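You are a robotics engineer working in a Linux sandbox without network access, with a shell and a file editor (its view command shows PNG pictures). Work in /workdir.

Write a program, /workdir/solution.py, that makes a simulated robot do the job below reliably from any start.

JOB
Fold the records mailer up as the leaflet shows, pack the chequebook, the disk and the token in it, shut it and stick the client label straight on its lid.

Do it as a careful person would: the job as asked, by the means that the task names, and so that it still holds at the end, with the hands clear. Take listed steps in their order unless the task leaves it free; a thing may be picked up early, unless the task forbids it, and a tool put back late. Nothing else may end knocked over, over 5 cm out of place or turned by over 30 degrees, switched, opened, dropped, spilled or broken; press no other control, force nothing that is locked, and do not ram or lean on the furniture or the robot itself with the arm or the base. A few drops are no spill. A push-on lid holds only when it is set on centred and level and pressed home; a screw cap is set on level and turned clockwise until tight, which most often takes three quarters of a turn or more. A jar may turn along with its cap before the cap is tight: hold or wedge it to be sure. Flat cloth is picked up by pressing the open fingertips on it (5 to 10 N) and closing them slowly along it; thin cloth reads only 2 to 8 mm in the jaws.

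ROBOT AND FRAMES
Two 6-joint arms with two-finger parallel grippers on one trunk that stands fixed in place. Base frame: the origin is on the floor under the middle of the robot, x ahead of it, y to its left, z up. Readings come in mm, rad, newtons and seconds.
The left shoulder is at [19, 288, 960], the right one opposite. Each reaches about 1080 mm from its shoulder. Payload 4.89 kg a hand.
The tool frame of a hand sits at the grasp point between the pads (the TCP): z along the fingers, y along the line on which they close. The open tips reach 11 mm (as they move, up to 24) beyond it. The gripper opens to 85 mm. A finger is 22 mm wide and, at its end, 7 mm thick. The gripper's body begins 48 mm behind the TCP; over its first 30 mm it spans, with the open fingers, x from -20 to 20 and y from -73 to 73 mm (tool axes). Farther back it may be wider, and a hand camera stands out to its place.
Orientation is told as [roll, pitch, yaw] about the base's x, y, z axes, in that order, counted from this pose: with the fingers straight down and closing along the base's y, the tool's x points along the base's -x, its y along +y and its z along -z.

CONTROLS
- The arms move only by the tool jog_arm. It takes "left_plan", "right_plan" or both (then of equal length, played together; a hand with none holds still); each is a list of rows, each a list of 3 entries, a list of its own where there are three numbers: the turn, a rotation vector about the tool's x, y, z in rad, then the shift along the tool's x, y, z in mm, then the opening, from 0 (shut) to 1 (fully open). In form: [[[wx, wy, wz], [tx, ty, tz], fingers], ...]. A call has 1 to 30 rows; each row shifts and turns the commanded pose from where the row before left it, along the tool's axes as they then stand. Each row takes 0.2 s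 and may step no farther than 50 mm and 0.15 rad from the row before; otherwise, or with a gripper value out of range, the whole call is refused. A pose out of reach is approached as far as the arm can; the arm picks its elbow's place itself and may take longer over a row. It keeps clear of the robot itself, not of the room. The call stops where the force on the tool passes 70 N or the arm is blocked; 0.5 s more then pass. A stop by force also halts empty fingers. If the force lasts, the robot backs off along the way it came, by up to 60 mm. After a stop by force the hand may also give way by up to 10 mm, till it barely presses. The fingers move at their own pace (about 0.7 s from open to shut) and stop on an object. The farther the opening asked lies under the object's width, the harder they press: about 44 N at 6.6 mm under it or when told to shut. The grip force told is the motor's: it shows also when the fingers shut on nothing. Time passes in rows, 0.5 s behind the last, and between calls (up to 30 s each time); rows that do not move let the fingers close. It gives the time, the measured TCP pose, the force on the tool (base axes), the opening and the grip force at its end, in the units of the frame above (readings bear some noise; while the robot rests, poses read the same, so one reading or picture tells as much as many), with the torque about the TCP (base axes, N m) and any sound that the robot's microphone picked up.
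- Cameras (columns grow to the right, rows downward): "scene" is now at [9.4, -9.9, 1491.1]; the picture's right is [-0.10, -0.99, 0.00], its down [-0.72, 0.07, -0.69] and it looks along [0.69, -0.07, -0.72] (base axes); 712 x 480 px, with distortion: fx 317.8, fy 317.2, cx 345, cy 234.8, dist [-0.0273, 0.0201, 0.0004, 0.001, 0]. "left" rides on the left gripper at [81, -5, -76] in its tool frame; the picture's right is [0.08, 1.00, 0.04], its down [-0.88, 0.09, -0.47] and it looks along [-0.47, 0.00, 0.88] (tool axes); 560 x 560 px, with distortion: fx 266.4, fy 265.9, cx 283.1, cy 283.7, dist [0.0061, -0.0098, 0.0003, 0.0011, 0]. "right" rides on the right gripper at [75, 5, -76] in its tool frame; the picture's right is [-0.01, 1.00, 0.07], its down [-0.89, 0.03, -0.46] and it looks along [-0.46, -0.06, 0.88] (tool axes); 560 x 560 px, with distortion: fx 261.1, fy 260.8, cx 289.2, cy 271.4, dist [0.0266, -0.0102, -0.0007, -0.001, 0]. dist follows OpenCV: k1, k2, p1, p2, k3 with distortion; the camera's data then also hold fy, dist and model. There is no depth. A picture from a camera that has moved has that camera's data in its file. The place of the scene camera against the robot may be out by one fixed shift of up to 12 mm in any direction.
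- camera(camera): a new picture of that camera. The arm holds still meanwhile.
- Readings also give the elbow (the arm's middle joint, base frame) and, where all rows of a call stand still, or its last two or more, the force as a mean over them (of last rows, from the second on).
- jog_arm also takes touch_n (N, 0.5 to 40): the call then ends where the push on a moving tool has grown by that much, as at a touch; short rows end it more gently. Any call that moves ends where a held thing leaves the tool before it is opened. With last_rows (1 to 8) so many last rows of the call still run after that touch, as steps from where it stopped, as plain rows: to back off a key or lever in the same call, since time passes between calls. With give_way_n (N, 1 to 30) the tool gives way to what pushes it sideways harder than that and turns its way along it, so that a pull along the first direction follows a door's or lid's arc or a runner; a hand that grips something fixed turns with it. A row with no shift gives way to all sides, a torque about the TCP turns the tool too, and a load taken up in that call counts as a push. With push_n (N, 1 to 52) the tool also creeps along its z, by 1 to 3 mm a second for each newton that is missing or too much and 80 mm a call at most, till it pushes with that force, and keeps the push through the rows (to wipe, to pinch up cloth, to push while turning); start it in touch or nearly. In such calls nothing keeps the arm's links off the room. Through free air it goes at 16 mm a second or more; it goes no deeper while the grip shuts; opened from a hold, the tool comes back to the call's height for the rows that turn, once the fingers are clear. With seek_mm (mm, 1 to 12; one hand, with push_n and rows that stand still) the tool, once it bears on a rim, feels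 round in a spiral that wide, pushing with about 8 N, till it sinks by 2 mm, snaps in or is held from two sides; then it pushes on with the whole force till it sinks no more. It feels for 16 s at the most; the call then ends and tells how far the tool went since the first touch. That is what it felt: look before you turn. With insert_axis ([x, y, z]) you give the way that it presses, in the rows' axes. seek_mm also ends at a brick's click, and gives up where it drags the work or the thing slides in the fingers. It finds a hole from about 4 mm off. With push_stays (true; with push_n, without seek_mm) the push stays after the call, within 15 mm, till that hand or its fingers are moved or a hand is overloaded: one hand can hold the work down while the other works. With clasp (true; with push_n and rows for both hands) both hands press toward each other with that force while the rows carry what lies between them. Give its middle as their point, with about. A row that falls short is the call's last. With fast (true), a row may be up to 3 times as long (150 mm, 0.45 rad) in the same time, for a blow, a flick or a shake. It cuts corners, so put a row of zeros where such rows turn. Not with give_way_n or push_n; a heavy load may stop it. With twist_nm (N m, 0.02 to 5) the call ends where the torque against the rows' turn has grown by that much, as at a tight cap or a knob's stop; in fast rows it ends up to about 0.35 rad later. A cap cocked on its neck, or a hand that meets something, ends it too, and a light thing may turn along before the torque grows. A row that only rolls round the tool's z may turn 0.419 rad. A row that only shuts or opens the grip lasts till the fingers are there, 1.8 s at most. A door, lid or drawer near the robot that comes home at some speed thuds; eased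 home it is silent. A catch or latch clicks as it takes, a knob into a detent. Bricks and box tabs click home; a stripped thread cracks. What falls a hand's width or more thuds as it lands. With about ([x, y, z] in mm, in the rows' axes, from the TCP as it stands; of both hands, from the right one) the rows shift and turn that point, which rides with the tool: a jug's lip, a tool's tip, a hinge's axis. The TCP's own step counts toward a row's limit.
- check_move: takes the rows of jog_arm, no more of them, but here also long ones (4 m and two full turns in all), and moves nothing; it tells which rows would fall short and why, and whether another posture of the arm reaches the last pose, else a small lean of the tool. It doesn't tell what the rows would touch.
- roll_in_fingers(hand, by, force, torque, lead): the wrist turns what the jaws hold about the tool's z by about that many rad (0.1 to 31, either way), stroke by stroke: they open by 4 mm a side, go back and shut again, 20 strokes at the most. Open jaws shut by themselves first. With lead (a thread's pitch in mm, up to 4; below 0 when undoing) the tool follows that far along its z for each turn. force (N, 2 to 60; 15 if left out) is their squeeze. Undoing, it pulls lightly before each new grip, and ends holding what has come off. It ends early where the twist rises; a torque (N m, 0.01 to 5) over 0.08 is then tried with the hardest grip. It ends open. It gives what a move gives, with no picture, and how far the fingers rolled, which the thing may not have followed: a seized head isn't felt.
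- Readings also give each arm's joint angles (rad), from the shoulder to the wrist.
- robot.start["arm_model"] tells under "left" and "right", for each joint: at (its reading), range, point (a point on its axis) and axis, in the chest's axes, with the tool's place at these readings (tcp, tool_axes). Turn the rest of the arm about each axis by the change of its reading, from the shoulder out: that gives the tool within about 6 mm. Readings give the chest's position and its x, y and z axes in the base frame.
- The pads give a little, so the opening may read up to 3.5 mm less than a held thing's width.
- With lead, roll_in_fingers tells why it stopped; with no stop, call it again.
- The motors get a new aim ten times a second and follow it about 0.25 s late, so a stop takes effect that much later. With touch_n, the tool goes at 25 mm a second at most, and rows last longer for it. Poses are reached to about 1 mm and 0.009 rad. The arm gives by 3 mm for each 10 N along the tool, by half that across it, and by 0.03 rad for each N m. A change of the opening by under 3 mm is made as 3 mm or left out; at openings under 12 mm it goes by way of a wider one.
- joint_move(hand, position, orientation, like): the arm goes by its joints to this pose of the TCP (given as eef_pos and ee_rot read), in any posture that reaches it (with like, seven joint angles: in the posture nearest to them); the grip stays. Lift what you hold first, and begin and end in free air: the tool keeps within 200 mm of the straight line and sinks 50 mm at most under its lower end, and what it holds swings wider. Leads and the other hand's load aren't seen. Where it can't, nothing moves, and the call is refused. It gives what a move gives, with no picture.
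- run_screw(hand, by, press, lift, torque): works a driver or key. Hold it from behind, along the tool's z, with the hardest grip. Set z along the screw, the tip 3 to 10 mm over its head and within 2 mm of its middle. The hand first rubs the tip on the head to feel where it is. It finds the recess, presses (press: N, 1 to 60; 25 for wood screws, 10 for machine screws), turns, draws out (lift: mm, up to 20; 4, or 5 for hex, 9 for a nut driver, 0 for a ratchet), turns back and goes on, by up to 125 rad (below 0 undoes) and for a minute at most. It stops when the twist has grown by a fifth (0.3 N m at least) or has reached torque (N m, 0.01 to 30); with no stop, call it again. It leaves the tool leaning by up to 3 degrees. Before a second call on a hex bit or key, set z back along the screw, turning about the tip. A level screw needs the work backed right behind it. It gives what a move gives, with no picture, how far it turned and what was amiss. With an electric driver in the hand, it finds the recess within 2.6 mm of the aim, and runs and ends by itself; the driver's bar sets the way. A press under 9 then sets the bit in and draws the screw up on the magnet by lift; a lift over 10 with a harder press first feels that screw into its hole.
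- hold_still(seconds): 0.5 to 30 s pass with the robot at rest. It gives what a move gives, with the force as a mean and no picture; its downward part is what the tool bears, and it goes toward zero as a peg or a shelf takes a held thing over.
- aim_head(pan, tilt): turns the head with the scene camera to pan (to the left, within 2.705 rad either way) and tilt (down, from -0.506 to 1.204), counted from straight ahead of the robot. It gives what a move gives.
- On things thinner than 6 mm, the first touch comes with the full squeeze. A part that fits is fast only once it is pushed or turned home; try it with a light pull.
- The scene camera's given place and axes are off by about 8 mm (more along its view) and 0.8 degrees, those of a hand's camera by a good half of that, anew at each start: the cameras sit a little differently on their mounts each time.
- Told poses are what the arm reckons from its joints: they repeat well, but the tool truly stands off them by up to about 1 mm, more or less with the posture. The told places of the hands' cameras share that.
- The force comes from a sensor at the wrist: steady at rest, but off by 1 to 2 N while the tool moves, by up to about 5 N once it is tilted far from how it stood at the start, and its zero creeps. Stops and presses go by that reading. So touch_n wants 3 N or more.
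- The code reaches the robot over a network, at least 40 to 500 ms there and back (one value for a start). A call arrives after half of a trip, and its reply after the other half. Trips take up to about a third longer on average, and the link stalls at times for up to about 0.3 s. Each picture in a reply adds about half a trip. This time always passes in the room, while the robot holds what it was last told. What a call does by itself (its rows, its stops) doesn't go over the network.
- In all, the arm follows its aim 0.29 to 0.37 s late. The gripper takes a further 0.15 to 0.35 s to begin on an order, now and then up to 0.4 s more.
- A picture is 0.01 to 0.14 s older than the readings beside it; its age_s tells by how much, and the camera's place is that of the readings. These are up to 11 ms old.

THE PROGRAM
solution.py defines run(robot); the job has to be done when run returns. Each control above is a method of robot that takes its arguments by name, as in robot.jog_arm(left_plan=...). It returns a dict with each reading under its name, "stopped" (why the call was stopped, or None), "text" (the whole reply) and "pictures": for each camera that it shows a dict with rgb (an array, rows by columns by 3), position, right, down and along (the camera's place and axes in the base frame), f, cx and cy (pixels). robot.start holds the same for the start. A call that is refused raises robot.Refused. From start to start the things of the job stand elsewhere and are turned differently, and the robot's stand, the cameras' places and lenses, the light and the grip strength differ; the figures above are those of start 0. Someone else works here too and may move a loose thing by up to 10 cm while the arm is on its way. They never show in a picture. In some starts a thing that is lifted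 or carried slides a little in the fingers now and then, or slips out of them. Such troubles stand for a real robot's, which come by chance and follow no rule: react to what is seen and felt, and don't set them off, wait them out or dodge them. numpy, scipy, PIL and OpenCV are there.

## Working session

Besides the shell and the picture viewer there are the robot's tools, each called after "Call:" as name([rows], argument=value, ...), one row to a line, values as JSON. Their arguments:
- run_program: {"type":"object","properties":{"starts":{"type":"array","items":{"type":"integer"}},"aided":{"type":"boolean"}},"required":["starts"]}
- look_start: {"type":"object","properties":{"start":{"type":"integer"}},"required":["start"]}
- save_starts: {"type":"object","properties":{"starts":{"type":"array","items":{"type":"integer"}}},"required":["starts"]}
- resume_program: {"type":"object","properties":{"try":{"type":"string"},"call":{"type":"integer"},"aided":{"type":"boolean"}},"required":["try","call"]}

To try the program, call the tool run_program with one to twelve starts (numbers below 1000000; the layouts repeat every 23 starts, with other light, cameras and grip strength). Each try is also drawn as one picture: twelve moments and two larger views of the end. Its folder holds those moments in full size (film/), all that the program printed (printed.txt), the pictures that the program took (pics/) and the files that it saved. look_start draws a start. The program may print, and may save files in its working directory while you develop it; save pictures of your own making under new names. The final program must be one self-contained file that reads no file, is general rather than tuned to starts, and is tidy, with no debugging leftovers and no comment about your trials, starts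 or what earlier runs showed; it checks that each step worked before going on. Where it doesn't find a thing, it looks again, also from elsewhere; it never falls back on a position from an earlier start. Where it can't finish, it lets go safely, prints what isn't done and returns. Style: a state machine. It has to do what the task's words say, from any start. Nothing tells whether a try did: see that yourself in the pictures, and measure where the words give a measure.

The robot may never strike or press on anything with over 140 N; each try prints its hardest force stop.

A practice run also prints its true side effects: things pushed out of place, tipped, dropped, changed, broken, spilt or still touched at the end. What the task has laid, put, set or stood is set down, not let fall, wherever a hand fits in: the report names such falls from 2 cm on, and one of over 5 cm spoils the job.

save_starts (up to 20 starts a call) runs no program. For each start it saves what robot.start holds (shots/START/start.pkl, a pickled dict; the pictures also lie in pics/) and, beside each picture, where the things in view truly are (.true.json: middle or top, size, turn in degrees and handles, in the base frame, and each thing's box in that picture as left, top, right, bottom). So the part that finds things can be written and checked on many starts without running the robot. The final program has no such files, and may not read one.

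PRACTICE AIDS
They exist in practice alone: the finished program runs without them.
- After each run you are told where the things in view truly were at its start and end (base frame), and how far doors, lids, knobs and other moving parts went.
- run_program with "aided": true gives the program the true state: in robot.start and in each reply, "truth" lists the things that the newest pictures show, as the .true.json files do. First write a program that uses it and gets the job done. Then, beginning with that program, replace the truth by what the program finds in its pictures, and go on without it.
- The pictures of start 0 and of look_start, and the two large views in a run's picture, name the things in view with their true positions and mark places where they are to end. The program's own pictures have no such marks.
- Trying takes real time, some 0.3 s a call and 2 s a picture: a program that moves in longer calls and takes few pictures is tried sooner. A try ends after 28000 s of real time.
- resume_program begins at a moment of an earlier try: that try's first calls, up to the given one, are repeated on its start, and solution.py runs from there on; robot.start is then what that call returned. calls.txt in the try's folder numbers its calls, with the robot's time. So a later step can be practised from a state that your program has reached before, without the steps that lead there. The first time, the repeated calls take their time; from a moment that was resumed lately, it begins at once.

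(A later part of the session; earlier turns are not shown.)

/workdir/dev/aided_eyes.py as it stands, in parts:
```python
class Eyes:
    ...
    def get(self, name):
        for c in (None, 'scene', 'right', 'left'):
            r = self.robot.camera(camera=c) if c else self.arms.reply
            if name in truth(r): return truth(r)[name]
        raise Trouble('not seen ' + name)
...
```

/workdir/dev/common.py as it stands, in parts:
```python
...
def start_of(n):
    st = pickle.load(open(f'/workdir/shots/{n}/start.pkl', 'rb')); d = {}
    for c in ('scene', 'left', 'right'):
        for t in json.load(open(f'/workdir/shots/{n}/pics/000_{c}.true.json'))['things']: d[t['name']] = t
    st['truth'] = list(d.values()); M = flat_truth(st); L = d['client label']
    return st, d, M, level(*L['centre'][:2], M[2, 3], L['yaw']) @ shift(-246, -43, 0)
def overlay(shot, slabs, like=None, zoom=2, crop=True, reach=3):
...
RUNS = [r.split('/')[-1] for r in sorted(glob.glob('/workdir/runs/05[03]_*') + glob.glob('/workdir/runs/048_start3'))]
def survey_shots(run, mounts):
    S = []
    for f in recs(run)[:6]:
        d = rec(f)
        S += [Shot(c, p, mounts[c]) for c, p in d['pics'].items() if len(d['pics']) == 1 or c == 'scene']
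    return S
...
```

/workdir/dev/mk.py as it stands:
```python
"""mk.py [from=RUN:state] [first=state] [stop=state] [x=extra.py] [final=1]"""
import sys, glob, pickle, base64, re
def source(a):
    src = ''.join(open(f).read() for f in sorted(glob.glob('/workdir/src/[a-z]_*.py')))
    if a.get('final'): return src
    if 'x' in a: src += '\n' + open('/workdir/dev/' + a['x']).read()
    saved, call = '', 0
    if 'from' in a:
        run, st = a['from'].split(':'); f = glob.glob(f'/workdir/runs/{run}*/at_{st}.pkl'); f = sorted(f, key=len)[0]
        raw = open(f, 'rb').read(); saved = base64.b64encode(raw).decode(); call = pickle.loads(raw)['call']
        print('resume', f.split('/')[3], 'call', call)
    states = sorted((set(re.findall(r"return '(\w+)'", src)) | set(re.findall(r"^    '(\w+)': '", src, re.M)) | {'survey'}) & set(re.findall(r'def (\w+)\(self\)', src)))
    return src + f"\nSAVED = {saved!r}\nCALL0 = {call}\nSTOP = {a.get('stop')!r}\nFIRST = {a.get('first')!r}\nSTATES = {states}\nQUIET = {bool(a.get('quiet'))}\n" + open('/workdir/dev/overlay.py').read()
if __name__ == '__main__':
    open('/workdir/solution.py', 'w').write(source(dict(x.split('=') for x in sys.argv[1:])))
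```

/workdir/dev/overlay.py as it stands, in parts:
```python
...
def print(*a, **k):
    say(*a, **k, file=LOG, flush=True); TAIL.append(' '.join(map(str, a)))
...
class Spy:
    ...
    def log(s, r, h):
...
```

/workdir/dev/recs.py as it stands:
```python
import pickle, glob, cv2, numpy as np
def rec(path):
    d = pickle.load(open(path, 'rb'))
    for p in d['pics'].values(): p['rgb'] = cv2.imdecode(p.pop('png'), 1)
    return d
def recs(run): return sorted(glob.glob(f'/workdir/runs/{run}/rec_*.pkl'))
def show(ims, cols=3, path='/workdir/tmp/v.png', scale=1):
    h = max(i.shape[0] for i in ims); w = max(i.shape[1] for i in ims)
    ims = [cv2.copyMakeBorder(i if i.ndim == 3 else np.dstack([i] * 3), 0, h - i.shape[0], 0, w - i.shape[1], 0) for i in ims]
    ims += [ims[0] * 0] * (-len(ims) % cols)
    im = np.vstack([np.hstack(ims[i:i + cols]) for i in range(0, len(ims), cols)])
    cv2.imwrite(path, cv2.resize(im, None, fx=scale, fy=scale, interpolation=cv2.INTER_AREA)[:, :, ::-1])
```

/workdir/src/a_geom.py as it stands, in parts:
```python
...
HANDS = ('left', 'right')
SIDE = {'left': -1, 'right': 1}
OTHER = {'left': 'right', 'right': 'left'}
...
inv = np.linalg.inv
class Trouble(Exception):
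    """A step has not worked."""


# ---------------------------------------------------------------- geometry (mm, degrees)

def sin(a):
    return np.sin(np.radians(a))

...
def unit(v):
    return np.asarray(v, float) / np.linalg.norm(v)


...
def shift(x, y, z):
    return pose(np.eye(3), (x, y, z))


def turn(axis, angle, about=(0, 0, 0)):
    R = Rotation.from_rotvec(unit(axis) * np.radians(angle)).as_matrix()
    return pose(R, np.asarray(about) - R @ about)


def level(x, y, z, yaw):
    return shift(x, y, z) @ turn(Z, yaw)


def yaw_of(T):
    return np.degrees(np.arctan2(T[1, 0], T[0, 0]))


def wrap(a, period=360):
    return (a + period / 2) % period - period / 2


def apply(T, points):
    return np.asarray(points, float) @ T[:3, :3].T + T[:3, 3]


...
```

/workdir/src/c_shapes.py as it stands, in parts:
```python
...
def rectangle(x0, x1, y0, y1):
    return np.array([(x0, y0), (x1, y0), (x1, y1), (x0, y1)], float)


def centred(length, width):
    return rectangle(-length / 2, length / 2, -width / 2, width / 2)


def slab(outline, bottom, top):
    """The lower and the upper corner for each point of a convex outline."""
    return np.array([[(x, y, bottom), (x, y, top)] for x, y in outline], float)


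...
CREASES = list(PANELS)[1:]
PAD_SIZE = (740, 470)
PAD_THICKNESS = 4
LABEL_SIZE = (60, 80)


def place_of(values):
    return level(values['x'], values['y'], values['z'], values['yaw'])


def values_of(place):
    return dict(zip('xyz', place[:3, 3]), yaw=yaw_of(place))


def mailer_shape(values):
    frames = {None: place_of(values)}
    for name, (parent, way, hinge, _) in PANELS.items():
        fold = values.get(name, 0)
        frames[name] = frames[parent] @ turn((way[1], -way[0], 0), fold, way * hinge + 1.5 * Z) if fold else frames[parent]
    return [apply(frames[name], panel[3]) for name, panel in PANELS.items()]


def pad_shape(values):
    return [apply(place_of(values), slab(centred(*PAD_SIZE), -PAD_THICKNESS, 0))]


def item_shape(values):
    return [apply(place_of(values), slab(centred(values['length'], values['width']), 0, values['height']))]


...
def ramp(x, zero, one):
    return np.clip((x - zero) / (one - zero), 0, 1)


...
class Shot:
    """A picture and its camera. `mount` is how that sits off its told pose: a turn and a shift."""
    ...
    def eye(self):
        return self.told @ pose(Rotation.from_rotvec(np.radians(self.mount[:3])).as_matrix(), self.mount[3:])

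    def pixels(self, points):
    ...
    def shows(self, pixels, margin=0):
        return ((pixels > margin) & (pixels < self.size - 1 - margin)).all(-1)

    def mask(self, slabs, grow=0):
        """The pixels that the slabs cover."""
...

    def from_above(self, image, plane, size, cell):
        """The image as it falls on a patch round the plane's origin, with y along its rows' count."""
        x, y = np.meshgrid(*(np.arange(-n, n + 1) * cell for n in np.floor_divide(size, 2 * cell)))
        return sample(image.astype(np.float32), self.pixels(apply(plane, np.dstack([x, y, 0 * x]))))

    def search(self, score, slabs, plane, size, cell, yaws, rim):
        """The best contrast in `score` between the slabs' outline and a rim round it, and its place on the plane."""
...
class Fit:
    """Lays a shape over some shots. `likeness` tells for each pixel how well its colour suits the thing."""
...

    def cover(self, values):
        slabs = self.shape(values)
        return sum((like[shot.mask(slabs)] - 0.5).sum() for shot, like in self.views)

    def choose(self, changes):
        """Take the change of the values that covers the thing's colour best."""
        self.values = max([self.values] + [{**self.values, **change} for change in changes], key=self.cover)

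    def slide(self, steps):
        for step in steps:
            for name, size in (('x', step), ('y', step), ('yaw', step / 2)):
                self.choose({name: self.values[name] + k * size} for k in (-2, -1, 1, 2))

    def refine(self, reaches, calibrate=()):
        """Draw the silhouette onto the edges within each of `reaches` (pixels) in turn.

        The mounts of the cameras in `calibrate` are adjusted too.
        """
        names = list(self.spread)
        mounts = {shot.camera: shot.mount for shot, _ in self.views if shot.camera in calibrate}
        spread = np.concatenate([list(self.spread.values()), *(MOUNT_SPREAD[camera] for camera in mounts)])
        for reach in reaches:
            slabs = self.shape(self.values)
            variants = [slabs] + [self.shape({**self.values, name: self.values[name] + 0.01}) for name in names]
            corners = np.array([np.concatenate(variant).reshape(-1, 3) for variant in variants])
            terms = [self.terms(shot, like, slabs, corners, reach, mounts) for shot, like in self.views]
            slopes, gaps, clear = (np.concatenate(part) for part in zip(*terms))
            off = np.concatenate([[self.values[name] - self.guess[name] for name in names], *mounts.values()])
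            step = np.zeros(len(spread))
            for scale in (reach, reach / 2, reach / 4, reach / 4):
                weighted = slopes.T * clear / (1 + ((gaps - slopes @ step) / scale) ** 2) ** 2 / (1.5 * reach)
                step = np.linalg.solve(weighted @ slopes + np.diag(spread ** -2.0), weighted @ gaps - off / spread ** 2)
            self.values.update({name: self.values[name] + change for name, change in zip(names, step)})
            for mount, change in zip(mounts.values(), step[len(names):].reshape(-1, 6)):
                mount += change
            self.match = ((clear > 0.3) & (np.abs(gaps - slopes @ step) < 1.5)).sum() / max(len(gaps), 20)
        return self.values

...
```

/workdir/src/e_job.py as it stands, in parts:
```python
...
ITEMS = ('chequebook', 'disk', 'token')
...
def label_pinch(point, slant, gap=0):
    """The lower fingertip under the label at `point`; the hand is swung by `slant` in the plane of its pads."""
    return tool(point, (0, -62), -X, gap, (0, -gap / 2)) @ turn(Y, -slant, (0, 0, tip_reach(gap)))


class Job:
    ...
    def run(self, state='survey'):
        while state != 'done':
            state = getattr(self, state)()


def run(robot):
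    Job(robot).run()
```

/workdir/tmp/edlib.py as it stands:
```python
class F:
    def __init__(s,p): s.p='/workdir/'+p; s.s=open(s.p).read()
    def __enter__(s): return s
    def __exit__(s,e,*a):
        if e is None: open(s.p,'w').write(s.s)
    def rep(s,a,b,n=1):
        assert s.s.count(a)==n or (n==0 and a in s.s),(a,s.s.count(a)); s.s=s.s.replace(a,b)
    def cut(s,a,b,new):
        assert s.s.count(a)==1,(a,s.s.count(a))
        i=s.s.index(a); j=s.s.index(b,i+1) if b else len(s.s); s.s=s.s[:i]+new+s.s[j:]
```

View /workdir/tmp/v.png

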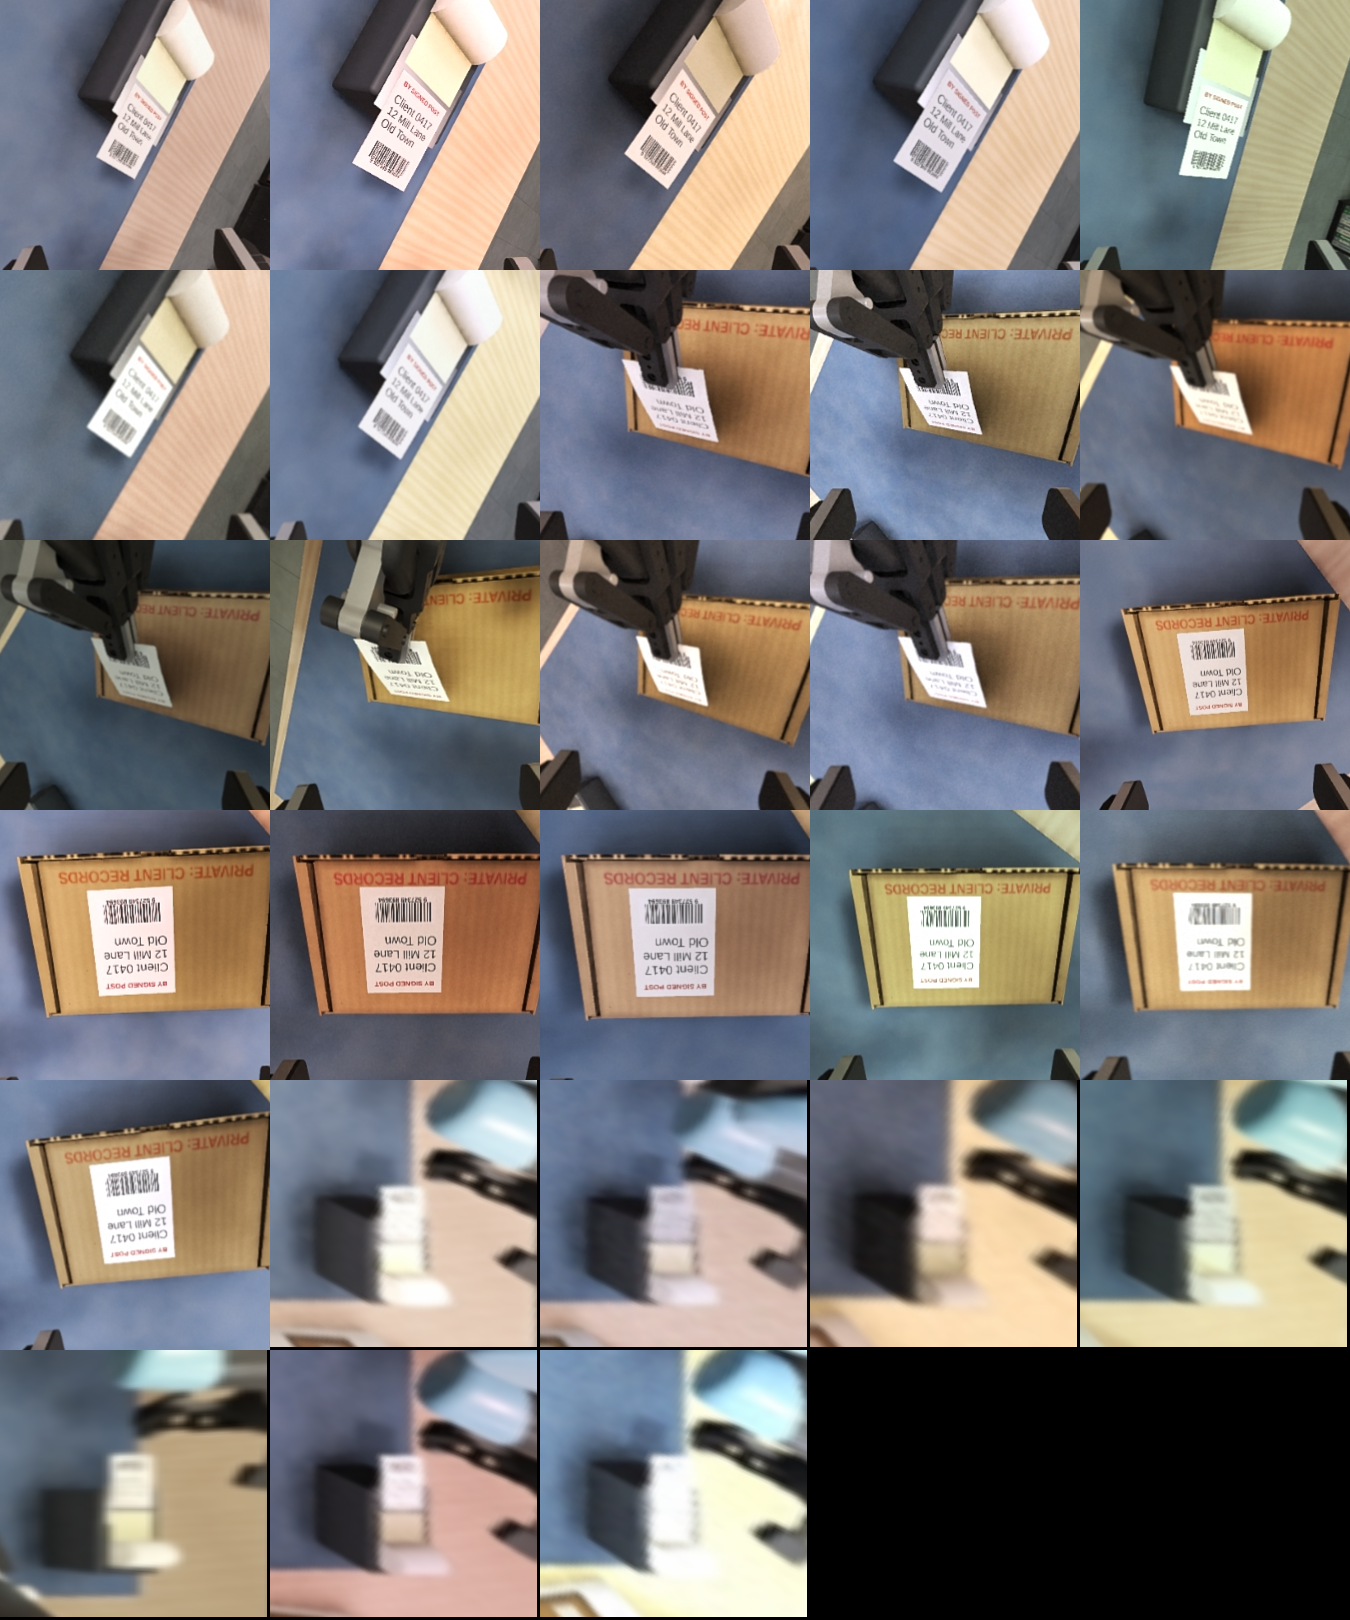

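```bash
cd /workdir && for s in 4 23 49 52; do grep -h "fetch_bla:[45678] \|set_down" runs/053_start$s/log.txt | cut -c1-110 | head -12 | tail -8; done; sed -n '/== pack/,$p' runs/053_start4/log.txt | cut -c1-120 | grep -v "stand_\|pick" | head -70; python3 - <<'E'
import json,glob
S={}
for f in glob.glob('/workdir/shots/*/pics/000_scene.true.json'):
    for t in json.load(open(f))['things']:
        if t['name'] in('client label','token','disk','chequebook','records mailer'): S.setdefault(t['name'],set()).add(tuple(t['size']))
for k,v in S.items(): print(k,min(v),max(v),len(v))
E
```

```text
54 set_down:1 R -396,-203,0 F1,0,1 g42.1 right hand): the force on the tool changed
55 set_down:3 R -396,-203,2 F0,0,1 g51.1 
60 fetch_bla:4 R -94,1,14 F0,1,0 g55.4 
64 fetch_bla:5 R -94,1,9 F0,1,1 g55.4 right hand): the force on the tool changed
65 fetch_bla:6 R -94,1,9 F-1,0,6 g55.4 
66 fetch_bla:7 R -94,1,8 F2,-4,12 g36.7 M(-1,1,0 y0 t0) 
281 set_down:1 R 0,4,7 F1,0,1 g51.8 right hand): the force on the tool changed
282 set_down:3 R 0,4,9 F1,0,1 g61.6 
54 set_down:1 R -412,-144,0 F0,0,1 g42.0 right hand): the force on the tool changed
55 set_down:3 R -412,-144,2 F0,0,0 g50.8 
60 fetch_bla:4 R -93,0,14 F0,0,1 g54.9 
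64 fetch_bla:5 R -93,0,7 F1,0,0 g54.9 right hand): the force on the tool changed
65 fetch_bla:6 R -93,0,7 F0,0,4 g54.9 
66 fetch_bla:7 R -93,0,7 F3,-3,8 g36.8 M(-1,0,0 y0 t0) 
274 set_down:1 R 0,4,3 F0,0,1 g45.5 right hand): the force on the tool changed
275 set_down:3 R 0,4,5 F0,-1,0 g54.2 
53 set_down:1 R -419,-148,-0 F0,0,0 g42.0 right hand): the force on the tool changed
54 set_down:3 R -419,-148,1 F0,0,0 g51.6 
59 fetch_bla:4 R -93,0,13 F0,2,0 g55.6 
63 fetch_bla:5 R -93,0,9 F0,1,0 g55.6 right hand): the force on the tool changed
64 fetch_bla:6 R -93,1,8 F0,1,4 g55.6 
65 fetch_bla:7 R -93,-0,8 F-1,-6,14 g36.8 M(-1,0,0 y0 t0) 
276 set_down:1 R 0,4,8 F0,0,-1 g54.0 right hand): the force on the tool changed
277 set_down:3 R 0,4,10 F0,0,-1 g62.8 
53 set_down:1 R -443,51,1 F0,0,0 g42.0 right hand): the force on the tool passed  stops so far: 1, the hardest
54 set_down:3 R -443,52,2 F1,0,0 g51.4  stops so far: 1, the hardest at 70 N
59 fetch_bla:4 R -93,0,13 F1,0,1 g55.6  stops so far: 1, the hardest at 70 N
63 fetch_bla:5 R -93,0,7 F0,0,1 g55.6 right hand): the force on the tool changed stops so far: 1, the hardest 
64 fetch_bla:6 R -93,0,7 F0,0,5 g55.6  stops so far: 1, the hardest at 70 N
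65 fetch_bla:7 R -92,0,7 F2,-1,12 g36.8  stops so far: 1, the hardest at 70 N
278 set_down:1 R -1,5,8 F0,1,0 g52.8 right hand): the force on the tool changed stops so far: 1, the hardest a
279 set_down:3 R -1,5,10 F0,0,0 g62.3  stops so far: 1, the hardest at 70 N
== pack call 260 t=438
277 pack:6 R 0,4,12 F1,0,0 g51.8 
281 set_down:1 R 0,4,7 F1,0,1 g51.8 right hand): the force on the tool changed
282 set_down:3 R 0,4,9 F1,0,1 g61.6 
283 pack:8 R 1,3,101 F1,0,0 g61.6 
293 pack:6 R -0,4,28 F1,0,0 g52.9 
297 set_down:1 R 0,4,23 F1,0,2 g52.9 right hand): the force on the tool changed
298 set_down:3 R 0,4,25 F1,0,2 g61.6 
299 pack:8 R 0,4,101 F1,0,0 g61.6 
309 pack:6 R 1,4,46 F0,0,0 g42.1 
313 set_down:1 R 1,5,40 F1,0,2 g42.1 right hand): the force on the tool changed
314 set_down:3 R 1,5,41 F1,0,1 g51.1 
315 pack:8 R 1,4,99 F0,0,0 g51.1 
== shut_lid call 315 t=497
316 _inside:2 R -0,-9,130 F0,1,1 g85.3 
323 shut_lid:15 R -1,134,219 F1,0,1 g52.6 
324 hold_wall:3 L -94,-28,81 F-1,-1,3 g0.0 
328 hold_wall:4 L -94,-28,73 F-3,-3,24 g0.0 
329 hold_wall:4 L -94,-28,74 F0,0,23 g0.0 
330 shut_lid:17 R 1,8,146 F0,1,4 g52.6 Lid=26 Tk=112 LW=85 LT=91.2 LI=89.2 
331 shut_lid:17 R 1,-15,100 F1,1,6 g56.5 Lid=58 Tk=122 LW=88 RW=88 LT=94.9 LI=85.4 
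332 shut_lid:18 R 1,-23,83 F0,-2,4 g64.4 Lid=71 Tk=107 
333 shut_lid:19 R 2,-36,77 F2,0,4 g85.3 Lid=80 Tk=98 
334 shut_lid:20 R 1,-36,73 F1,-1,5 g85.3 Lid=90 Tk=89 
335 shut_lid:21 R -0,-42,94 F0,0,1 g0.0 
336 shut_lid:22 R 0,-42,70 F0,0,1 g0.0 
== fetch_label call 339 t=544
343 _lv:3 R 309,289,183 F0,0,0 g85.0 
349 fetch_lab:8 R 351,344,70 F-1,0,-1 g30.2 
353 fetch_lab:10 R 324,373,71 F-1,0,0 g30.2 
354 fetch_lab:11 R 322,375,78 F-2,1,11 g0.4 
355 fetch_lab:12 R 324,373,130 F0,0,-2 g0.4 
== stick_label call 355 t=561
356 _held:1 R 20,-15,119 F0,0,0 g0.4 
357 _held:2 L -41,8,218 F0,0,0 g85.3 
362 stick_lab:5 R 19,-15,133 F0,1,0 g0.4 
366 stick_lab:7 R 19,-25,78 F2,2,0 g0.4 
367 stick_lab:8 L 20,21,88 F1,0,0 g0.0 
368 stick_lab:9 L 20,22,78 F0,-1,8 g0.0 
369 stick_lab:10 R 19,-22,85 F0,0,-1 g14.0 
370 stick_lab:11 R 19,-56,85 F0,0,-1 g14.0 LT=94.5 
== press_label call 373 t=595
374 press_lab:2 R 19,29,79 F1,-1,1 g30.2 
375 press_lab:3 R 20,30,73 F1,0,1 g30.2 right hand): the force on the tool changed
376 press_lab:4 R 20,30,73 F2,-2,8 g30.2 
377 press_lab:2 R 19,10,77 F1,1,1 g30.2 
378 press_lab:2 R 19,10,80 F1,0,0 g30.2 
379 press_lab:3 R 19,10,72 F1,0,1 g30.2 right hand): the force on the tool changed
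380 press_lab:4 R 19,10,72 F2,-2,7 g30.2 
381 press_lab:2 R 19,-10,77 F1,0,1 g30.2 
382 press_lab:2 R 19,-10,80 F1,0,0 g30.2 
383 press_lab:3 R 19,-10,71 F1,1,1 g30.2 right hand): the force on the tool changed
384 press_lab:4 R 19,-10,71 F1,-2,7 g30.2 
385 press_lab:2 R 20,-30,78 F1,0,0 g30.2 
386 press_lab:2 R 19,-30,80 F1,0,0 g30.2 
387 press_lab:3 R 19,-30,70 F1,-1,1 g30.2 right hand): the force on the tool changed
388 press_lab:4 R 19,-30,70 F1,-2,7 g30.2 
394 press_lab:1 R 10,20,203 F1,-1,1 g85.3 
END B=91 Lid=90 F=89 Tk=89 LBe=90 RBe=89 LFe=90 RFe=90 LO=90 RO=89 RT=86 RI=94 LT=94 LI=85 LW=88 RW=88
records mailer (181.0, 118.0, 3.0) (181.0, 118.0, 3.0) 1
chequebook (88.0, 51.0, 15.0) (94.0, 55.0, 16.0) 12
disk (81.0, 49.0, 17.0) (91.0, 56.0, 16.0) 19
token (70.0, 42.0, 16.0) (70.0, 42.0, 16.0) 1
client label (60.0, 80.0, 0.0) (60.0, 80.0, 0.0) 1
```

```bash
cd /workdir && cat > src/d_eyes.py <<'E'

# ---------------------------------------------------------------- finding things

ITEM_SIZES = {'chequebook': (91, 53, 15), 'disk': (86, 53, 16), 'token': (70, 42, 16)}
DESK_LEVEL = shift(800, 0, 740)            # where the search for the blank begins
NEUTRAL_TINT = (0.015, 0.05)               # midway between card and desk pad, without a colour cast
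ORIGIN = values_of(np.eye(4))


def block(size):
    return np.ones((size, size), np.uint8)


class Eyes:
    """Finds the things of the job. The flat blank on its blue pad is the gauge for places and colours."""

    def __init__(self, robot):
        self.robot = robot
        self.mounts = {camera: np.zeros(6) for camera in CAMERAS}
        self.tints = {}
        self.pad = None

    def shot(self, camera):
        return Shot(camera, self.robot.camera(camera=camera)['pictures'][camera], self.mounts[camera])

    def on_pad(self, shot):
        return shot.mask(pad_shape(values_of(self.pad)), -3)

    def warmth(self, shot):
        """0 for the pad's tint, 1 for the card's."""
        card, pad = self.tints[shot.camera]
        return (shot.tint - pad) @ (card - pad) / max((card - pad) @ (card - pad), 1e-3)

    def find_blank(self):
        """The flat blank's rough place, and with it the pad's, from the head's camera."""
        shot = self.shot('scene')
        warm = shot.tint.sum(-1)
        warm = np.clip(warm - np.median(warm), -0.5, 0.5)
        contrast, blank = shot.search(warm, mailer_shape(ORIGIN), DESK_LEVEL, (1400, 1800), 8, range(0, 360, 6), 30)
        require(contrast > 0.25, 'the flat mailer is not in view')
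        slabs = mailer_shape(values_of(blank))
        self.tints['scene'] = shot.tint_of(shot.mask(slabs, -2)), shot.tint_of(shot.mask(slabs, 8) & ~shot.mask(slabs, 3))
        fit = self.fit_blank([shot], blank, dict(x=50, y=50, z=30, yaw=10))
        blank = place_of(fit.refine((8, 6, 4, 3, 3)))
        blue = np.maximum(ramp(self.warmth(shot), 0.45, 0.15), shot.mask(mailer_shape(fit.values), 2))
        contrast, self.pad = shot.search(blue, pad_shape(ORIGIN), shift(*blank[:3, 3]), (1400, 1400), 10, range(-90, 90, 3), 30)
        require(fit.match > 0.6 and contrast > 0.5, 'the flat mailer and its pad are not in full view')
        return blank

    def fit_blank(self, shots, blank, spread):
        return Fit(mailer_shape, values_of(blank), spread, shots, lambda shot: ramp(self.warmth(shot), 0.3, 0.85))

    def calibrate(self, shots, blank, doubt):
        """Place the blank, the pad and the cameras' mounts so that all shots agree; `doubt` is that of the height."""
        slabs = mailer_shape(values_of(blank))
        for camera in CAMERAS:
            self.tints[camera] = np.mean([(shot.tint_of(shot.mask(slabs, -3)), shot.tint_of(self.on_pad(shot) & ~shot.mask(slabs, 3)))
                                          for shot in shots if shot.camera == camera], 0)
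        fit = self.fit_blank(shots, blank, dict(x=50, y=50, z=doubt, yaw=10))
        blank = place_of(fit.refine((30, 24, 18, 12, 8, 6, 4, 3, 3, 3), CAMERAS))
        require(fit.match > 0.6, 'the cameras do not agree on the flat mailer')
        fit = Fit(pad_shape, dict(values_of(self.pad), z=blank[2, 3]), dict(x=50, y=50, yaw=10), shots,
                  lambda shot: ramp(self.warmth(shot), 0.45, 0.15))
        self.pad = place_of(fit.refine((30, 20, 12, 8, 5, 3)))
        return blank

    def desk_edge(self, shot):
        """The x, in the pad's frame, at which the desk ends toward the robot."""
        strip = self.pad @ level(-570, 0, -PAD_THICKNESS, 180)
        view = shot.from_above(np.dstack([shot.light, 3 * shot.tint]), strip, (330, 400), 5)
        change = np.linalg.norm(np.median(view[:, 3:] - view[:, :-3], 0), axis=-1)
        return -417 - 5 * np.argmax(np.append(change, 1) > 0.12)

    def card(self, shot, slabs):
        """How like the mailer each pixel is: warm in tint, and of a colour that the desk beside it lacks."""
        warm, near = ramp(self.warmth(shot), 0.45, 0.8), shot.mask(slabs, 45)
        card = near & (warm > 0.9) & (self.on_pad(shot) | shot.mask(slabs, -4))
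        desk = near & (warm > 0.3) & ~card & ~shot.mask(slabs, 6)
        colours = np.dstack([(shot.light - 2.5) / 0.1, (shot.tint - self.tints[shot.camera][0] + 0.3) / 0.025])
        bins = np.clip(colours, 0, 31).astype(int) @ (32 ** 2, 32, 1)
        of_card, of_desk = (gaussian_filter(np.bincount(bins[part], minlength=32 ** 3).reshape(32, 32, 32) * 1.0, 0.7).ravel()
                            for part in (card, desk))
        return warm * cv2.GaussianBlur(((of_card + 0.5) / (of_card + of_desk + 0.7))[bins], (0, 0), 0.8)

    def mailer(self, box, folds, loose, cameras):
        """The mailer's fit, from where it was last seen; the creases in `loose` may stand well off `folds`."""
        guess, shots = {**folds, **values_of(box)}, [self.shot(camera) for camera in cameras]
        spread = dict({name: 10 if name in loose else 1 for name in CREASES}, x=20, y=20, yaw=10)
        for _ in range(3):
            fit = Fit(mailer_shape, guess, spread, shots, lambda shot: self.card(shot, mailer_shape(guess)))
            fit.refine((20, 14, 10, 7, 5, 4, 3, 3))
            if fit.match > 0.45:
                return fit
            guess = fit.slide((40, 20, 20, 10, 10, 5))
        raise Trouble('the mailer does not look as it should')

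    def paint(self, shot, name):
        """How like this item each pixel is: green, red, or yellow beside dark keys and print."""
        red, yellow = np.moveaxis(shot.tint - np.mean(self.tints[shot.camera], 0) + NEUTRAL_TINT, -1, 0)
        paints = {'chequebook': ramp(np.minimum(-red, yellow + 0.05), 0.05, 0.4), 'disk': ramp(red - abs(yellow), 0.15, 0.6)}
        others = cv2.dilate(ramp(sum(paints.values()), 0.05, 0.45), block(5))
        busy = cv2.morphologyEx(shot.light, cv2.MORPH_GRADIENT, block(9 if shot.camera == 'scene' else 15))
        paints['token'] = ramp(yellow - abs(red), 0.1, 0.4) * ramp(busy, 0.15, 0.4) * (1 - others)
        return paints[name]

    def item(self, shot, name, plane, size):
        """The item's values, if the shot shows it standing on this patch of the plane."""
        length, width, height = ITEM_SIZES[name]
        paint = self.paint(shot, name)
        contrast, place = shot.search(paint, [slab(centred(length, width), 0, 0)], shift(0, 0, 0.8 * height) @ plane,
                                      size, 4, range(0, 180, 12), 15)
        guess = dict(values_of(place), z=plane[2, 3], length=length, width=width, height=height)
        fit = Fit(item_shape, guess, dict(x=20, y=20, yaw=20, length=4, width=3), [shot], lambda _: paint)
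        fit.refine((10, 7, 5, 4, 3))
        self.last = contrast, fit
        return fit.values if contrast > 0.17 and fit.match > 0.5 else None

    def dispenser(self):
        """The rough place of the label, at the front of the dispenser's dark body."""
        shot = self.shot('scene')
        on_pad = self.on_pad(shot)
        dark = ramp(shot.rgb[..., 2] / np.median(shot.rgb[on_pad, 2]), 0.75, 0.55) * on_pad
        contrast, body = shot.search(dark, [slab(centred(90, 150), 0, 0)], self.pad @ shift(0, 0, 35), PAD_SIZE, 5, [0], 25)
        self.last = contrast
        require(contrast > 0.4, 'the label dispenser is not in view')
        away = unit((body - shot.eye())[:3, 3] * (1, 1, 0))
        return shift(*35 * away) @ body @ shift(0, -60, 35)

    def label(self, shots, near, span, spread, part):
        """The label's values, if it lies within `span` of the values `near`; `part` is the stretch of it that stands out."""
        def shape(values):
            return [apply(label_frame(values), slab(rectangle(-LABEL_SIZE[0] / 2, LABEL_SIZE[0] / 2, *part), 0, 0))]

        def white(shot):
            return np.log(shot.rgb.min(-1) + 10)

        def paper(shot):
            return ramp(white(shot) - np.percentile(np.append(white(shot)[shot.mask(shape(guess))], 0), 80), -0.45, -0.1)
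        ink = ramp(cv2.morphologyEx(white(shots[-1]), cv2.MORPH_BLACKHAT, block(7)), 0.1, 0.35)
        ground = cv2.morphologyEx(white(shots[-1]), cv2.MORPH_CLOSE, block(7))
        printed = cv2.dilate(ink * ramp(ground - np.median(ground[self.on_pad(shots[-1])]), 0.15, 0.35), block(7))
        contrast, place = shots[-1].search(printed, [slab(centred(*LABEL_SIZE) * 0.9, 0, 0)], label_frame(near),
                                           np.add(LABEL_SIZE, 2 * span), 2, [0], 12)
        guess = dict(near, **dict(zip('xyz', place[:3, 3])))
        fit = Fit(shape, guess, dict(spread, x=20, y=20, yaw=10), shots, paper)
        fit.refine((16, 12, 8, 6, 4, 3, 3))
        self.last = contrast, fit
        return fit.values if contrast > 0.2 and fit.match > 0.5 else None


E
cat > tmp/ed.py <<'E'
from edlib import F
with F('src/a_geom.py') as f:
    f.rep('''    """A step has not worked."""
''','''    """A step has not worked."""


def require(condition, otherwise):
    if not condition:
        raise Trouble(otherwise)
''')
    f.rep("SIDE = {", "CAMERAS = ('scene', *HANDS)\nSIDE = {")
with F('src/c_shapes.py') as f:
    f.rep('''def item_shape(values):''','''def label_frame(values):
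    return place_of(values) @ turn(X, -values['droop'])


def item_shape(values):''')
    f.rep('''    def from_above(self, image, plane, size, cell):
        """The image as it falls on a patch round the plane's origin, with y along its rows' count."""''','''    def tint_of(self, mask):
        require(mask.any(), f'the {self.camera} camera looks past the work')
        return np.median(self.tint[mask], 0)

    def from_above(self, image, plane, size, cell):
        """The image as it falls on a patch round the plane's origin: columns along x, rows along y."""''')
    f.cut('''    def cover(self, values):''','''    def refine(''','''    def cover(self, values):
        """How well the shape covers the thing's colour and no other; black pixels are the hands'."""
        slabs = self.shape(values)
        return sum((like[shot.mask(slabs) & (shot.light > 4)] - 0.5).sum() for shot, like in self.views)

    def slide(self, steps):
        """The guess, shifted and turned in ever finer steps to where it covers best."""
        values = self.guess
        for step in steps:
            for name, size in (('x', step), ('y', step), ('yaw', step / 2)):
                values = max(({**values, name: values[name] + k * size} for k in (0, -1, 1, -2, 2)), key=self.cover)
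        return values

''')
E
PYTHONPATH=tmp python3 tmp/ed.py
cat > dev/ev_survey.py <<'E'
exec(open('/workdir/dev/common.py').read())
class Cam:
    def __init__(s, pics): s.pics = pics
    def camera(s, camera): return dict(pictures=s.pics)
def one(run):
    st, d, M, pad = start_of(int(run.split('start')[1])); t = time.time()
    eyes = Eyes(Cam(st['pictures'])); B0 = eyes.find_blank(); S = survey_shots(run, eyes.mounts)
    B1 = eyes.calibrate(S, B0, 30); B2 = eyes.calibrate(S, shift(0, 0, M[2, 3] - B1[2, 3]) @ B1, 0.1)
    eyes.robot = Cam(rec(recs(run)[5])['pics']); D = eyes.dispenser(); c = eyes.last
    pickle.dump((eyes.mounts, eyes.tints, eyes.pad), open(f'/workdir/tmp/eyes_{run}.pkl', 'wb'))
    E = [inv(M) @ B for B in (B0, B1, B2)]; P = inv(pad) @ eyes.pad
    return [*E[0][:3, 3], *E[1][:3, 3], *E[2][:3, 3], yaw_of(E[2]), *P[:2, 3], yaw_of(P), eyes.desk_edge(S[-1]), c, *apply(inv(D), d['client label']['centre']), time.time() - t]
if __name__ == '__main__':
    np.set_printoptions(precision=1); print(np.array(Pool(2).map(one, RUNS)))
E
python3 dev/ev_survey.py
```

```text
[[   7.5   -8.3   17.5    0.8    0.8    0.4    0.9    0.8    0.     0.1    4.9   -3.5    0.8 -577.     0.6    5.5  -12.8    0.8    1.3]
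 [ -15.1   -8.4   -4.5   -0.7   -0.1    3.5   -0.3    0.5    0.    -0.2   -1.6   -4.9    0.2 -602.     0.7   11.    -7.4    0.8    1.3]
 [  -4.6   -9.7   -6.8   -0.2    0.4    0.4   -0.1    0.4    0.    -0.1   -1.6   -1.5    0.1 -627.     0.7    5.5  -14.6    0.8    1.3]
 [  -1.4    7.6   -5.6   -0.2    0.2    0.4   -0.2    0.2    0.     0.     2.4   -2.6    0.6 -592.     0.7    7.6  -12.2    0.8    1.3]
 [  -7.7   -0.7    0.7   -0.    -0.1    1.1    0.2   -0.1    0.     0.1   -1.5   -1.5    0.1 -582.     0.7   12.6   -5.9    0.8    1.3]
 [  -5.    13.6   -4.1   -0.1    0.1    1.2    0.2    0.3    0.    -0.1    3.2   -1.7    0.1 -592.     0.8   11.2  -15.8    0.8    1.2]
 [  -7.7   -0.7    0.7   -0.    -0.2    1.4    0.2   -0.1    0.     0.1   -1.3   -1.6    0.1 -582.     0.7   12.4   -5.9    0.8    1.3]
 [  -4.8    3.4   10.4   -0.1    0.2    2.2    0.3    0.5    0.     0.1    2.9    0.6   -0.1 -612.     0.6   11.4   -7.2    0.1    1.2]
 [  -4.8    7.2  -16.    -0.7    1.1   -0.1   -0.7    1.1    0.    -0.     1.8   -1.6    0.5 -522.     0.7   20.3   -6.5    0.2    1.3]
 [  10.3  -14.5    0.2    0.5    0.6   -0.2    0.5    0.6   -0.     0.2    2.3   -3.9    0.8 -597.     0.7   12.8  -11.7    0.8    1.2]
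 [ -11.3  -11.    14.3    0.2    0.4   -0.1    0.2    0.4   -0.     0.2    3.1   -3.7    0.9 -572.     0.6    7.3   -7.7    0.8    1.2]
 [  -3.9    3.8   17.     0.3    0.7    1.3    0.6    0.7    0.    -0.1    3.4   -1.5    0.2 -597.     0.7   10.9   -5.8    0.1    1.2]
 [  19.1    0.1    2.7   -0.3   -0.6    1.3    0.    -0.7    0.    -0.2    2.4   -3.6   -0.3 -592.     0.7    8.5   -9.     0.8    1.2]
 [ -18.8    9.7   -0.6   -0.9    0.4    2.5   -0.6    0.8    0.     0.     1.8    0.1   -0.2 -577.     0.6   13.1   -2.5    1.1    1.3]
 [ -12.5   -1.    -6.2   -0.4    0.2    0.8   -0.2    0.3    0.     0.1    3.    -0.7   -0.1 -592.     0.6    6.6  -11.3    0.2    1.3]
 [  -1.2   -9.9   22.1    0.     0.6   -0.5   -0.1    0.5   -0.    -0.1    3.9   -0.8    0.2 -597.     0.8   11.8   -9.2    0.8    1.3]]
```

```bash
cd /workdir && sed -i 's/shift(\*35 \* away) @ body @ shift(0, -60, 35)/shift(*45 * away) @ body @ shift(0, -70, 35)/' src/d_eyes.py && cat >> dev/common.py <<'E'
class Cam:
    def __init__(s, pics): s.pics = pics
    def camera(s, camera): return dict(pictures=s.pics)
def eyes_of(run):
    e = Eyes(None); e.mounts, e.tints, e.pad = pickle.load(open(f'/workdir/tmp/eyes_{run}.pkl', 'rb')); return e
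E
cat > dev/ev_item.py <<'E'
exec(open('/workdir/dev/common.py').read())
def one(run):
    st, d, M, pad = start_of(int(run.split('start')[1])); e = eyes_of(run); out = []; h = 'left' if '35' in run else 'right'
    def add(kind, name, v, t, f):
        c, fit = e.last; w = fit.values; q = apply(inv(place_of(w)), t['centre'])
        out.append((kind + ' ' + name, f[16:], [c, fit.match, *q[:2], wrap(w['yaw'] - t['yaw'], 180), w.get('width', w['z']) - (t['size'][1] if 'width' in w else t['centre'][2])]))
    for k, f in enumerate(recs(run)):
        r = pickle.load(open(f, 'rb')); tag = r['tag']; T = r['truth']
        if tag in ('mailer', 'near', 'label'): continue
        e.robot = Cam(rec(f)['pics'])
        if tag in ITEMS and tag in T and np.linalg.norm(r['poses'][h][:3, 3] - T[tag]['centre']) < 60:
            add('pre', tag, e.item(e.shot(h), tag, level(*r['poses'][h][:2, 3], pad[2, 3] - 2, 7), (260, 260)), T[tag], f)
        if k == 0:
            for name in ITEMS:
                s = e.shot('right')
                if name in T and s.shows(s.pixels(np.array(T[name]['centre'])), 30): add('far', name, e.item(s, name, pad @ shift(-330, 0, -2), (560, 640)), T[name], f)
        if k == 5:
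            for name in ITEMS: add('scene', name, e.item(e.shot('scene'), name, pad @ shift(-330, 0, -2), (560, 640)), T[name], f)
        if tag == 'inside':
            add('inside', 'token', e.item(e.shot(h), 'token', level(*r['poses'][h][:2, 3], pad[2, 3] + 34, 7), (220, 220)), T['token'], f)
        if tag in ('labelview', 'held', 'final'):
            t = T['client label']; rng = np.random.default_rng(k); near = dict(zip('xyz', t['centre'] + rng.normal(0, 1, 3) * (10, 10, 1)), yaw=t['yaw'] + rng.normal(0, 3), droop=28 * (tag == 'held'))
            a = {'labelview': ('right', 90, dict(z=3), (-40, 2)), 'held': ('left', 30, dict(droop=5), (-40, 40)), 'final': ('right', 60, {}, (-40, 40))}[tag]
            add(tag, '', e.label([e.shot(a[0])], near, *a[1:]), t, f)
    return out
R = sum(Pool(2).map(one, RUNS), [])
for k in sorted({x[0] for x in R}):
    r = [x for x in R if x[0] == k]; A = np.array([x[2] for x in r])
    print(f'{k:17}', len(r), 'contrast', np.sort(A[:, 0])[[0, len(r) // 2]], 'match', np.sort(A[:, 1])[[0, min(1, len(r) - 1), len(r) // 2]], r[A[:, 1].argmin()][1], 'mean', A[:, 2:].mean(0).round(1), 'max', abs(A[:, 2:]).max(0).round(1))
E
python3 dev/ev_item.py
```

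```text
far chequebook    6 contrast [0.34 0.47] match [0.67 0.78 0.83] 0_start2/rec_003.pkl mean [-3.   0.7 -0.1 -3.7] max [10.2  6.7  0.9  7. ]
far disk          5 contrast [0.38 0.47] match [1. 1. 1.] 8_start3/rec_003.pkl mean [-0.5 -0.5 -0.4 -1.8] max [1.6 1.5 0.8 2.4]
far token         11 contrast [0.4  0.56] match [0.58 0.64 0.81] 3_start53/rec_003.pkl mean [-0.9 -1.8  0.2 -1.2] max [2.4 5.4 1.2 2.7]
final             7 contrast [0.37 0.62] match [1. 1. 1.] 3_start23/rec_387.pkl mean [-0.2 -0.   0.1  0.2] max [1.2 0.7 0.5 0.2]
held              7 contrast [0.09 0.22] match [0.82 0.82 0.83] 3_start53/rec_354.pkl mean [-2.8 -1.5  1.3 -3.9] max [4.1 3.2 2.4 5.5]
inside token      7 contrast [0.01 0.52] match [0.   0.95 1.  ] 3_start57/rec_312.pkl mean [13.3 25.4 -6.9 -1.5] max [ 82.6 178.7  48.    4.5]
labelview         7 contrast [0.29 0.54] match [0.47 0.7  0.7 ] 3_start60/rec_345.pkl mean [-0.4 -5.3 -0.2  0.6] max [ 7.2 38.3  0.5  1.1]
pre chequebook    29 contrast [0.22 0.49] match [0.11 0.8  1.  ] 3_start55/rec_265.pkl mean [-0.  -0.2 -0.5 -1. ] max [ 5.   8.4 13.6  2.7]
pre disk          28 contrast [0.4  0.57] match [0.67 0.84 1.  ] 0_start5/rec_312.pkl mean [-0.3 -0.   0.1 -2.2] max [4.4 1.  0.8 4. ]
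pre token         28 contrast [0.23 0.47] match [0.75 0.86 1.  ] 3_start60/rec_306.pkl mean [ 0.4 -0.1  0.1 -1.7] max [5.5 1.5 0.7 2.7]
scene chequebook  16 contrast [0.25 0.41] match [0.56 0.57 0.79] 3_start35/rec_016.pkl mean [-1.8  2.8  0.1 -0.3] max [12.4 15.9  2.2  3.8]
scene disk        16 contrast [0.22 0.53] match [0.78 0.91 1.  ] 0_start5/rec_016.pkl mean [-1.6  0.5  0.5 -1.6] max [5.7 3.4 2.8 3.7]
scene token       16 contrast [0.32 0.66] match [0.45 0.52 0.71] 3_start60/rec_018.pkl mean [-4.5  0.7 -0.1 -0.6] max [10.8  9.8  5.5  1.1]
```

```bash
cd /workdir && cat > tmp/t.py <<'E'
exec(open('/workdir/dev/common.py').read())
ims=[]
for f in ('053_start60/rec_345.pkl','053_start53/rec_354.pkl','053_start23/rec_352.pkl','053_start55/rec_265.pkl','050_start5/rec_312.pkl'):
    run=f.split('/')[0]; e=eyes_of(run); r=rec('/workdir/runs/'+f); e.robot=Cam(r['pics']); tag=r['tag']; T=r['truth']
    if tag in ITEMS:
        e.item(e.shot('right'), tag, level(*r['poses']['right'][:2, 3], e.pad[2, 3] - 2, 7), (260, 260)); print(T[tag])
    else:
        t = T['client label']; near = dict(zip('xyz', t['centre']), yaw=t['yaw'], droop=28 * (tag == 'held'))
        a = {'labelview': ('right', 90, dict(z=3), (-40, 2)), 'held': ('left', 30, dict(droop=5), (-40, 40)), 'final': ('right', 60, {}, (-40, 40))}[tag]
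        e.label([e.shot(a[0])], near, *a[1:]); print(near,{k:round(float(v),1) for k,v in e.last[1].values.items()})
    fit=e.last[1]; s,l=fit.views[0]; im=overlay(s,fit.shape(fit.values),l,1,False); p=s.pixels(np.array([fit.values[k] for k in 'xyz']))
    ims.append(cv2.getRectSubPix(im,(260,260),tuple(p)))
show(ims,5)
for run in RUNS:
  for f in recs(run):
    r=pickle.load(open(f,'rb'))
    if r['tag']=='held':
        t=r['truth']['client label']; print(run,apply(inv(r['poses']['right']),t['centre']),t['tilt'],t['foot_top_z'][1]-t['foot_top_z'][0])
E
python3 tmp/t.py
```

```text
{'x': 1076.0, 'y': -343.0, 'z': 812.0, 'yaw': -43.0, 'droop': 0} {'x': 1106.7, 'y': -319.9, 'z': 811.7, 'yaw': -43.1, 'droop': 0.0}
{'x': 574.0, 'y': -210.0, 'z': 854.0, 'yaw': -66.0, 'droop': 28} {'x': 571.5, 'y': -210.6, 'z': 855.9, 'yaw': -66.3, 'droop': 32.4}
{'x': 669.0, 'y': -135.0, 'z': 843.0, 'yaw': -83.0, 'droop': 28} {'x': 669.7, 'y': -136.2, 'z': 843.0, 'yaw': -82.7, 'droop': 32.0}
{'name': 'chequebook', 'centre': [700.0, 174.0, 752.0], 'size': [93.0, 54.0, 15.0], 'yaw': 100.0, 'tilt': 0, 'foot_top_z': [745.0, 760.0]}
{'name': 'disk', 'centre': [356.0, -112.0, 733.0], 'size': [85.0, 52.0, 15.0], 'yaw': 175.0, 'tilt': 0, 'foot_top_z': [725.0, 740.0]}
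053_start23 [ 1.56 -2.84 50.12] 34 43.0
053_start4 [ 1.21 -3.35 50.76] 33 43.0
053_start49 [-0.66 -3.56 49.55] 34 43.0
053_start52 [ 2.18 -1.95 49.19] 33 43.0
053_start53 [10.   -2.4  47.82] 33 42.0
053_start57 [-0.85 -2.84 50.  ] 33 43.0
053_start60 [-1.28 -2.75 49.57] 33 43.0
```

View /workdir/tmp/v.png

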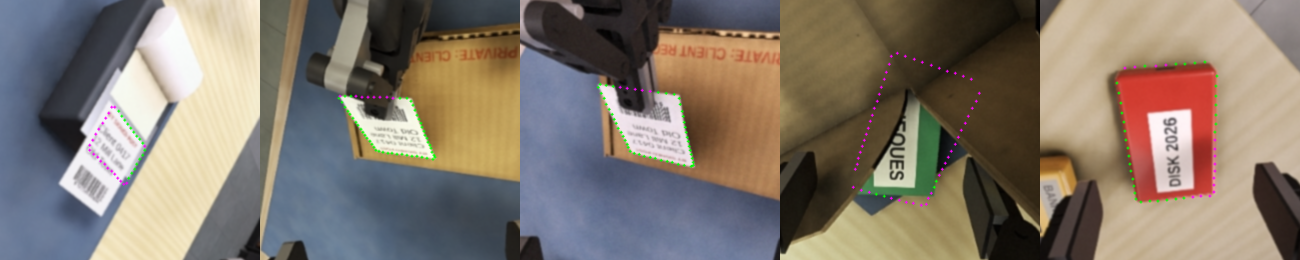

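```bash
cd /workdir && cat > tmp/ed.py <<'E'
from edlib import F
with F('src/c_shapes.py') as f:
    f.rep('''    return place_of(values) @ turn(X, -values['droop'])''','''    return place_of(values) @ turn(X, -values['droop'], LABEL_PINCH)''')
    f.rep("LABEL_SIZE = (60, 80)\n", "LABEL = centred(60, 80)\nLABEL_FREE_END = rectangle(-30, 30, -40, 2)\nLABEL_PINCH = (0, -26, -1)\n")
with F('src/d_eyes.py') as f:
    f.cut('''    def label(self''', None, '''    def label(self, shots, outline, near, span, **spread):
        """The label's values, if it lies within `span` of the values `near`; `outline` is the part that stands out."""
        def shape(values):
            return [apply(label_frame(values), slab(outline, 0, 0))]

        def white(shot):
            return np.log(shot.rgb.min(-1) + 10)

        def paper(shot):
            return ramp(white(shot) - np.percentile(np.append(white(shot)[shot.mask(shape(guess))], 0), 80), -0.45, -0.1)
        last = shots[-1]
        ground = cv2.morphologyEx(white(last), cv2.MORPH_CLOSE, block(7))
        printed = cv2.dilate(ramp(ground - white(last), 0.1, 0.35), block(7))
        score = ramp(ground - np.median(ground[self.on_pad(last)]), 0, 0.7) * (1 + printed) / 2
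        contrast, place = last.search(score, [slab(outline, 0, 0)], label_frame(near), (100 + 2 * span,) * 2, 2, [0], 12)
        guess = dict(near, **values_of(place @ inv(label_frame(near)) @ place_of(near)))
        guess['z'] = near['z']
        fit = Fit(shape, guess, dict(spread, x=20, y=20, yaw=10), shots, paper)
        fit.refine((16, 12, 8, 6, 4, 3, 3))
        self.last = contrast, fit
        return fit.values if contrast > 0.15 and fit.match > 0.55 else None


''')
with F('dev/ev_item.py') as f:
    f.rep("a = {'labelview': ('right', 90, dict(z=3), (-40, 2)), 'held': ('left', 30, dict(droop=5), (-40, 40)), 'final': ('right', 60, {}, (-40, 40))}[tag]",
          """a = {'labelview': ('right', LABEL_FREE_END, 90, dict(z=3)), 'held': ('left', LABEL, 30, dict(droop=5, z=1)), 'final': ('right', LABEL, 60, {})}[tag]
            if tag == 'held':
                sl = pickle.load(open(f'/workdir/runs/{run}/at_stick_label.pkl', 'rb'))['job']['slant']; L = r['poses']['right'] @ inv(label_pinch(LABEL_PINCH, sl)); near = dict(values_of(L), droop=33); print(run, sl, round(t['yaw'] - yaw_of(L), 1)); t = dict(centre=L[:3, 3], yaw=yaw_of(L))""")
    f.rep("e.label([e.shot(a[0])], near, *a[1:])", "e.label([e.shot(a[0])], a[1], near, a[2], **a[3])")
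E
PYTHONPATH=tmp python3 tmp/ed.py; python3 dev/ev_item.py | grep "^05\|^held\|^label\|^final"
```

```text
053_start4 0 0.7
053_start53 25 -0.2
final             7 contrast [0.55 0.61] match [1. 1. 1.] 3_start23/rec_387.pkl mean [-0.2 -0.   0.1  0.2] max [1.2 0.7 0.6 0.2]
held              7 contrast [0.44 0.47] match [0.86 0.88 0.89] 3_start53/rec_354.pkl mean [-0.6  1.7  0.2  0. ] max [1.2 3.8 0.5 0.1]
labelview         7 contrast [0.3  0.36] match [0.36 0.45 0.7 ] 3_start23/rec_337.pkl mean [  0.6 -14.6   0.1   0.7] max [ 1.2 38.2  0.9  1.1]
```

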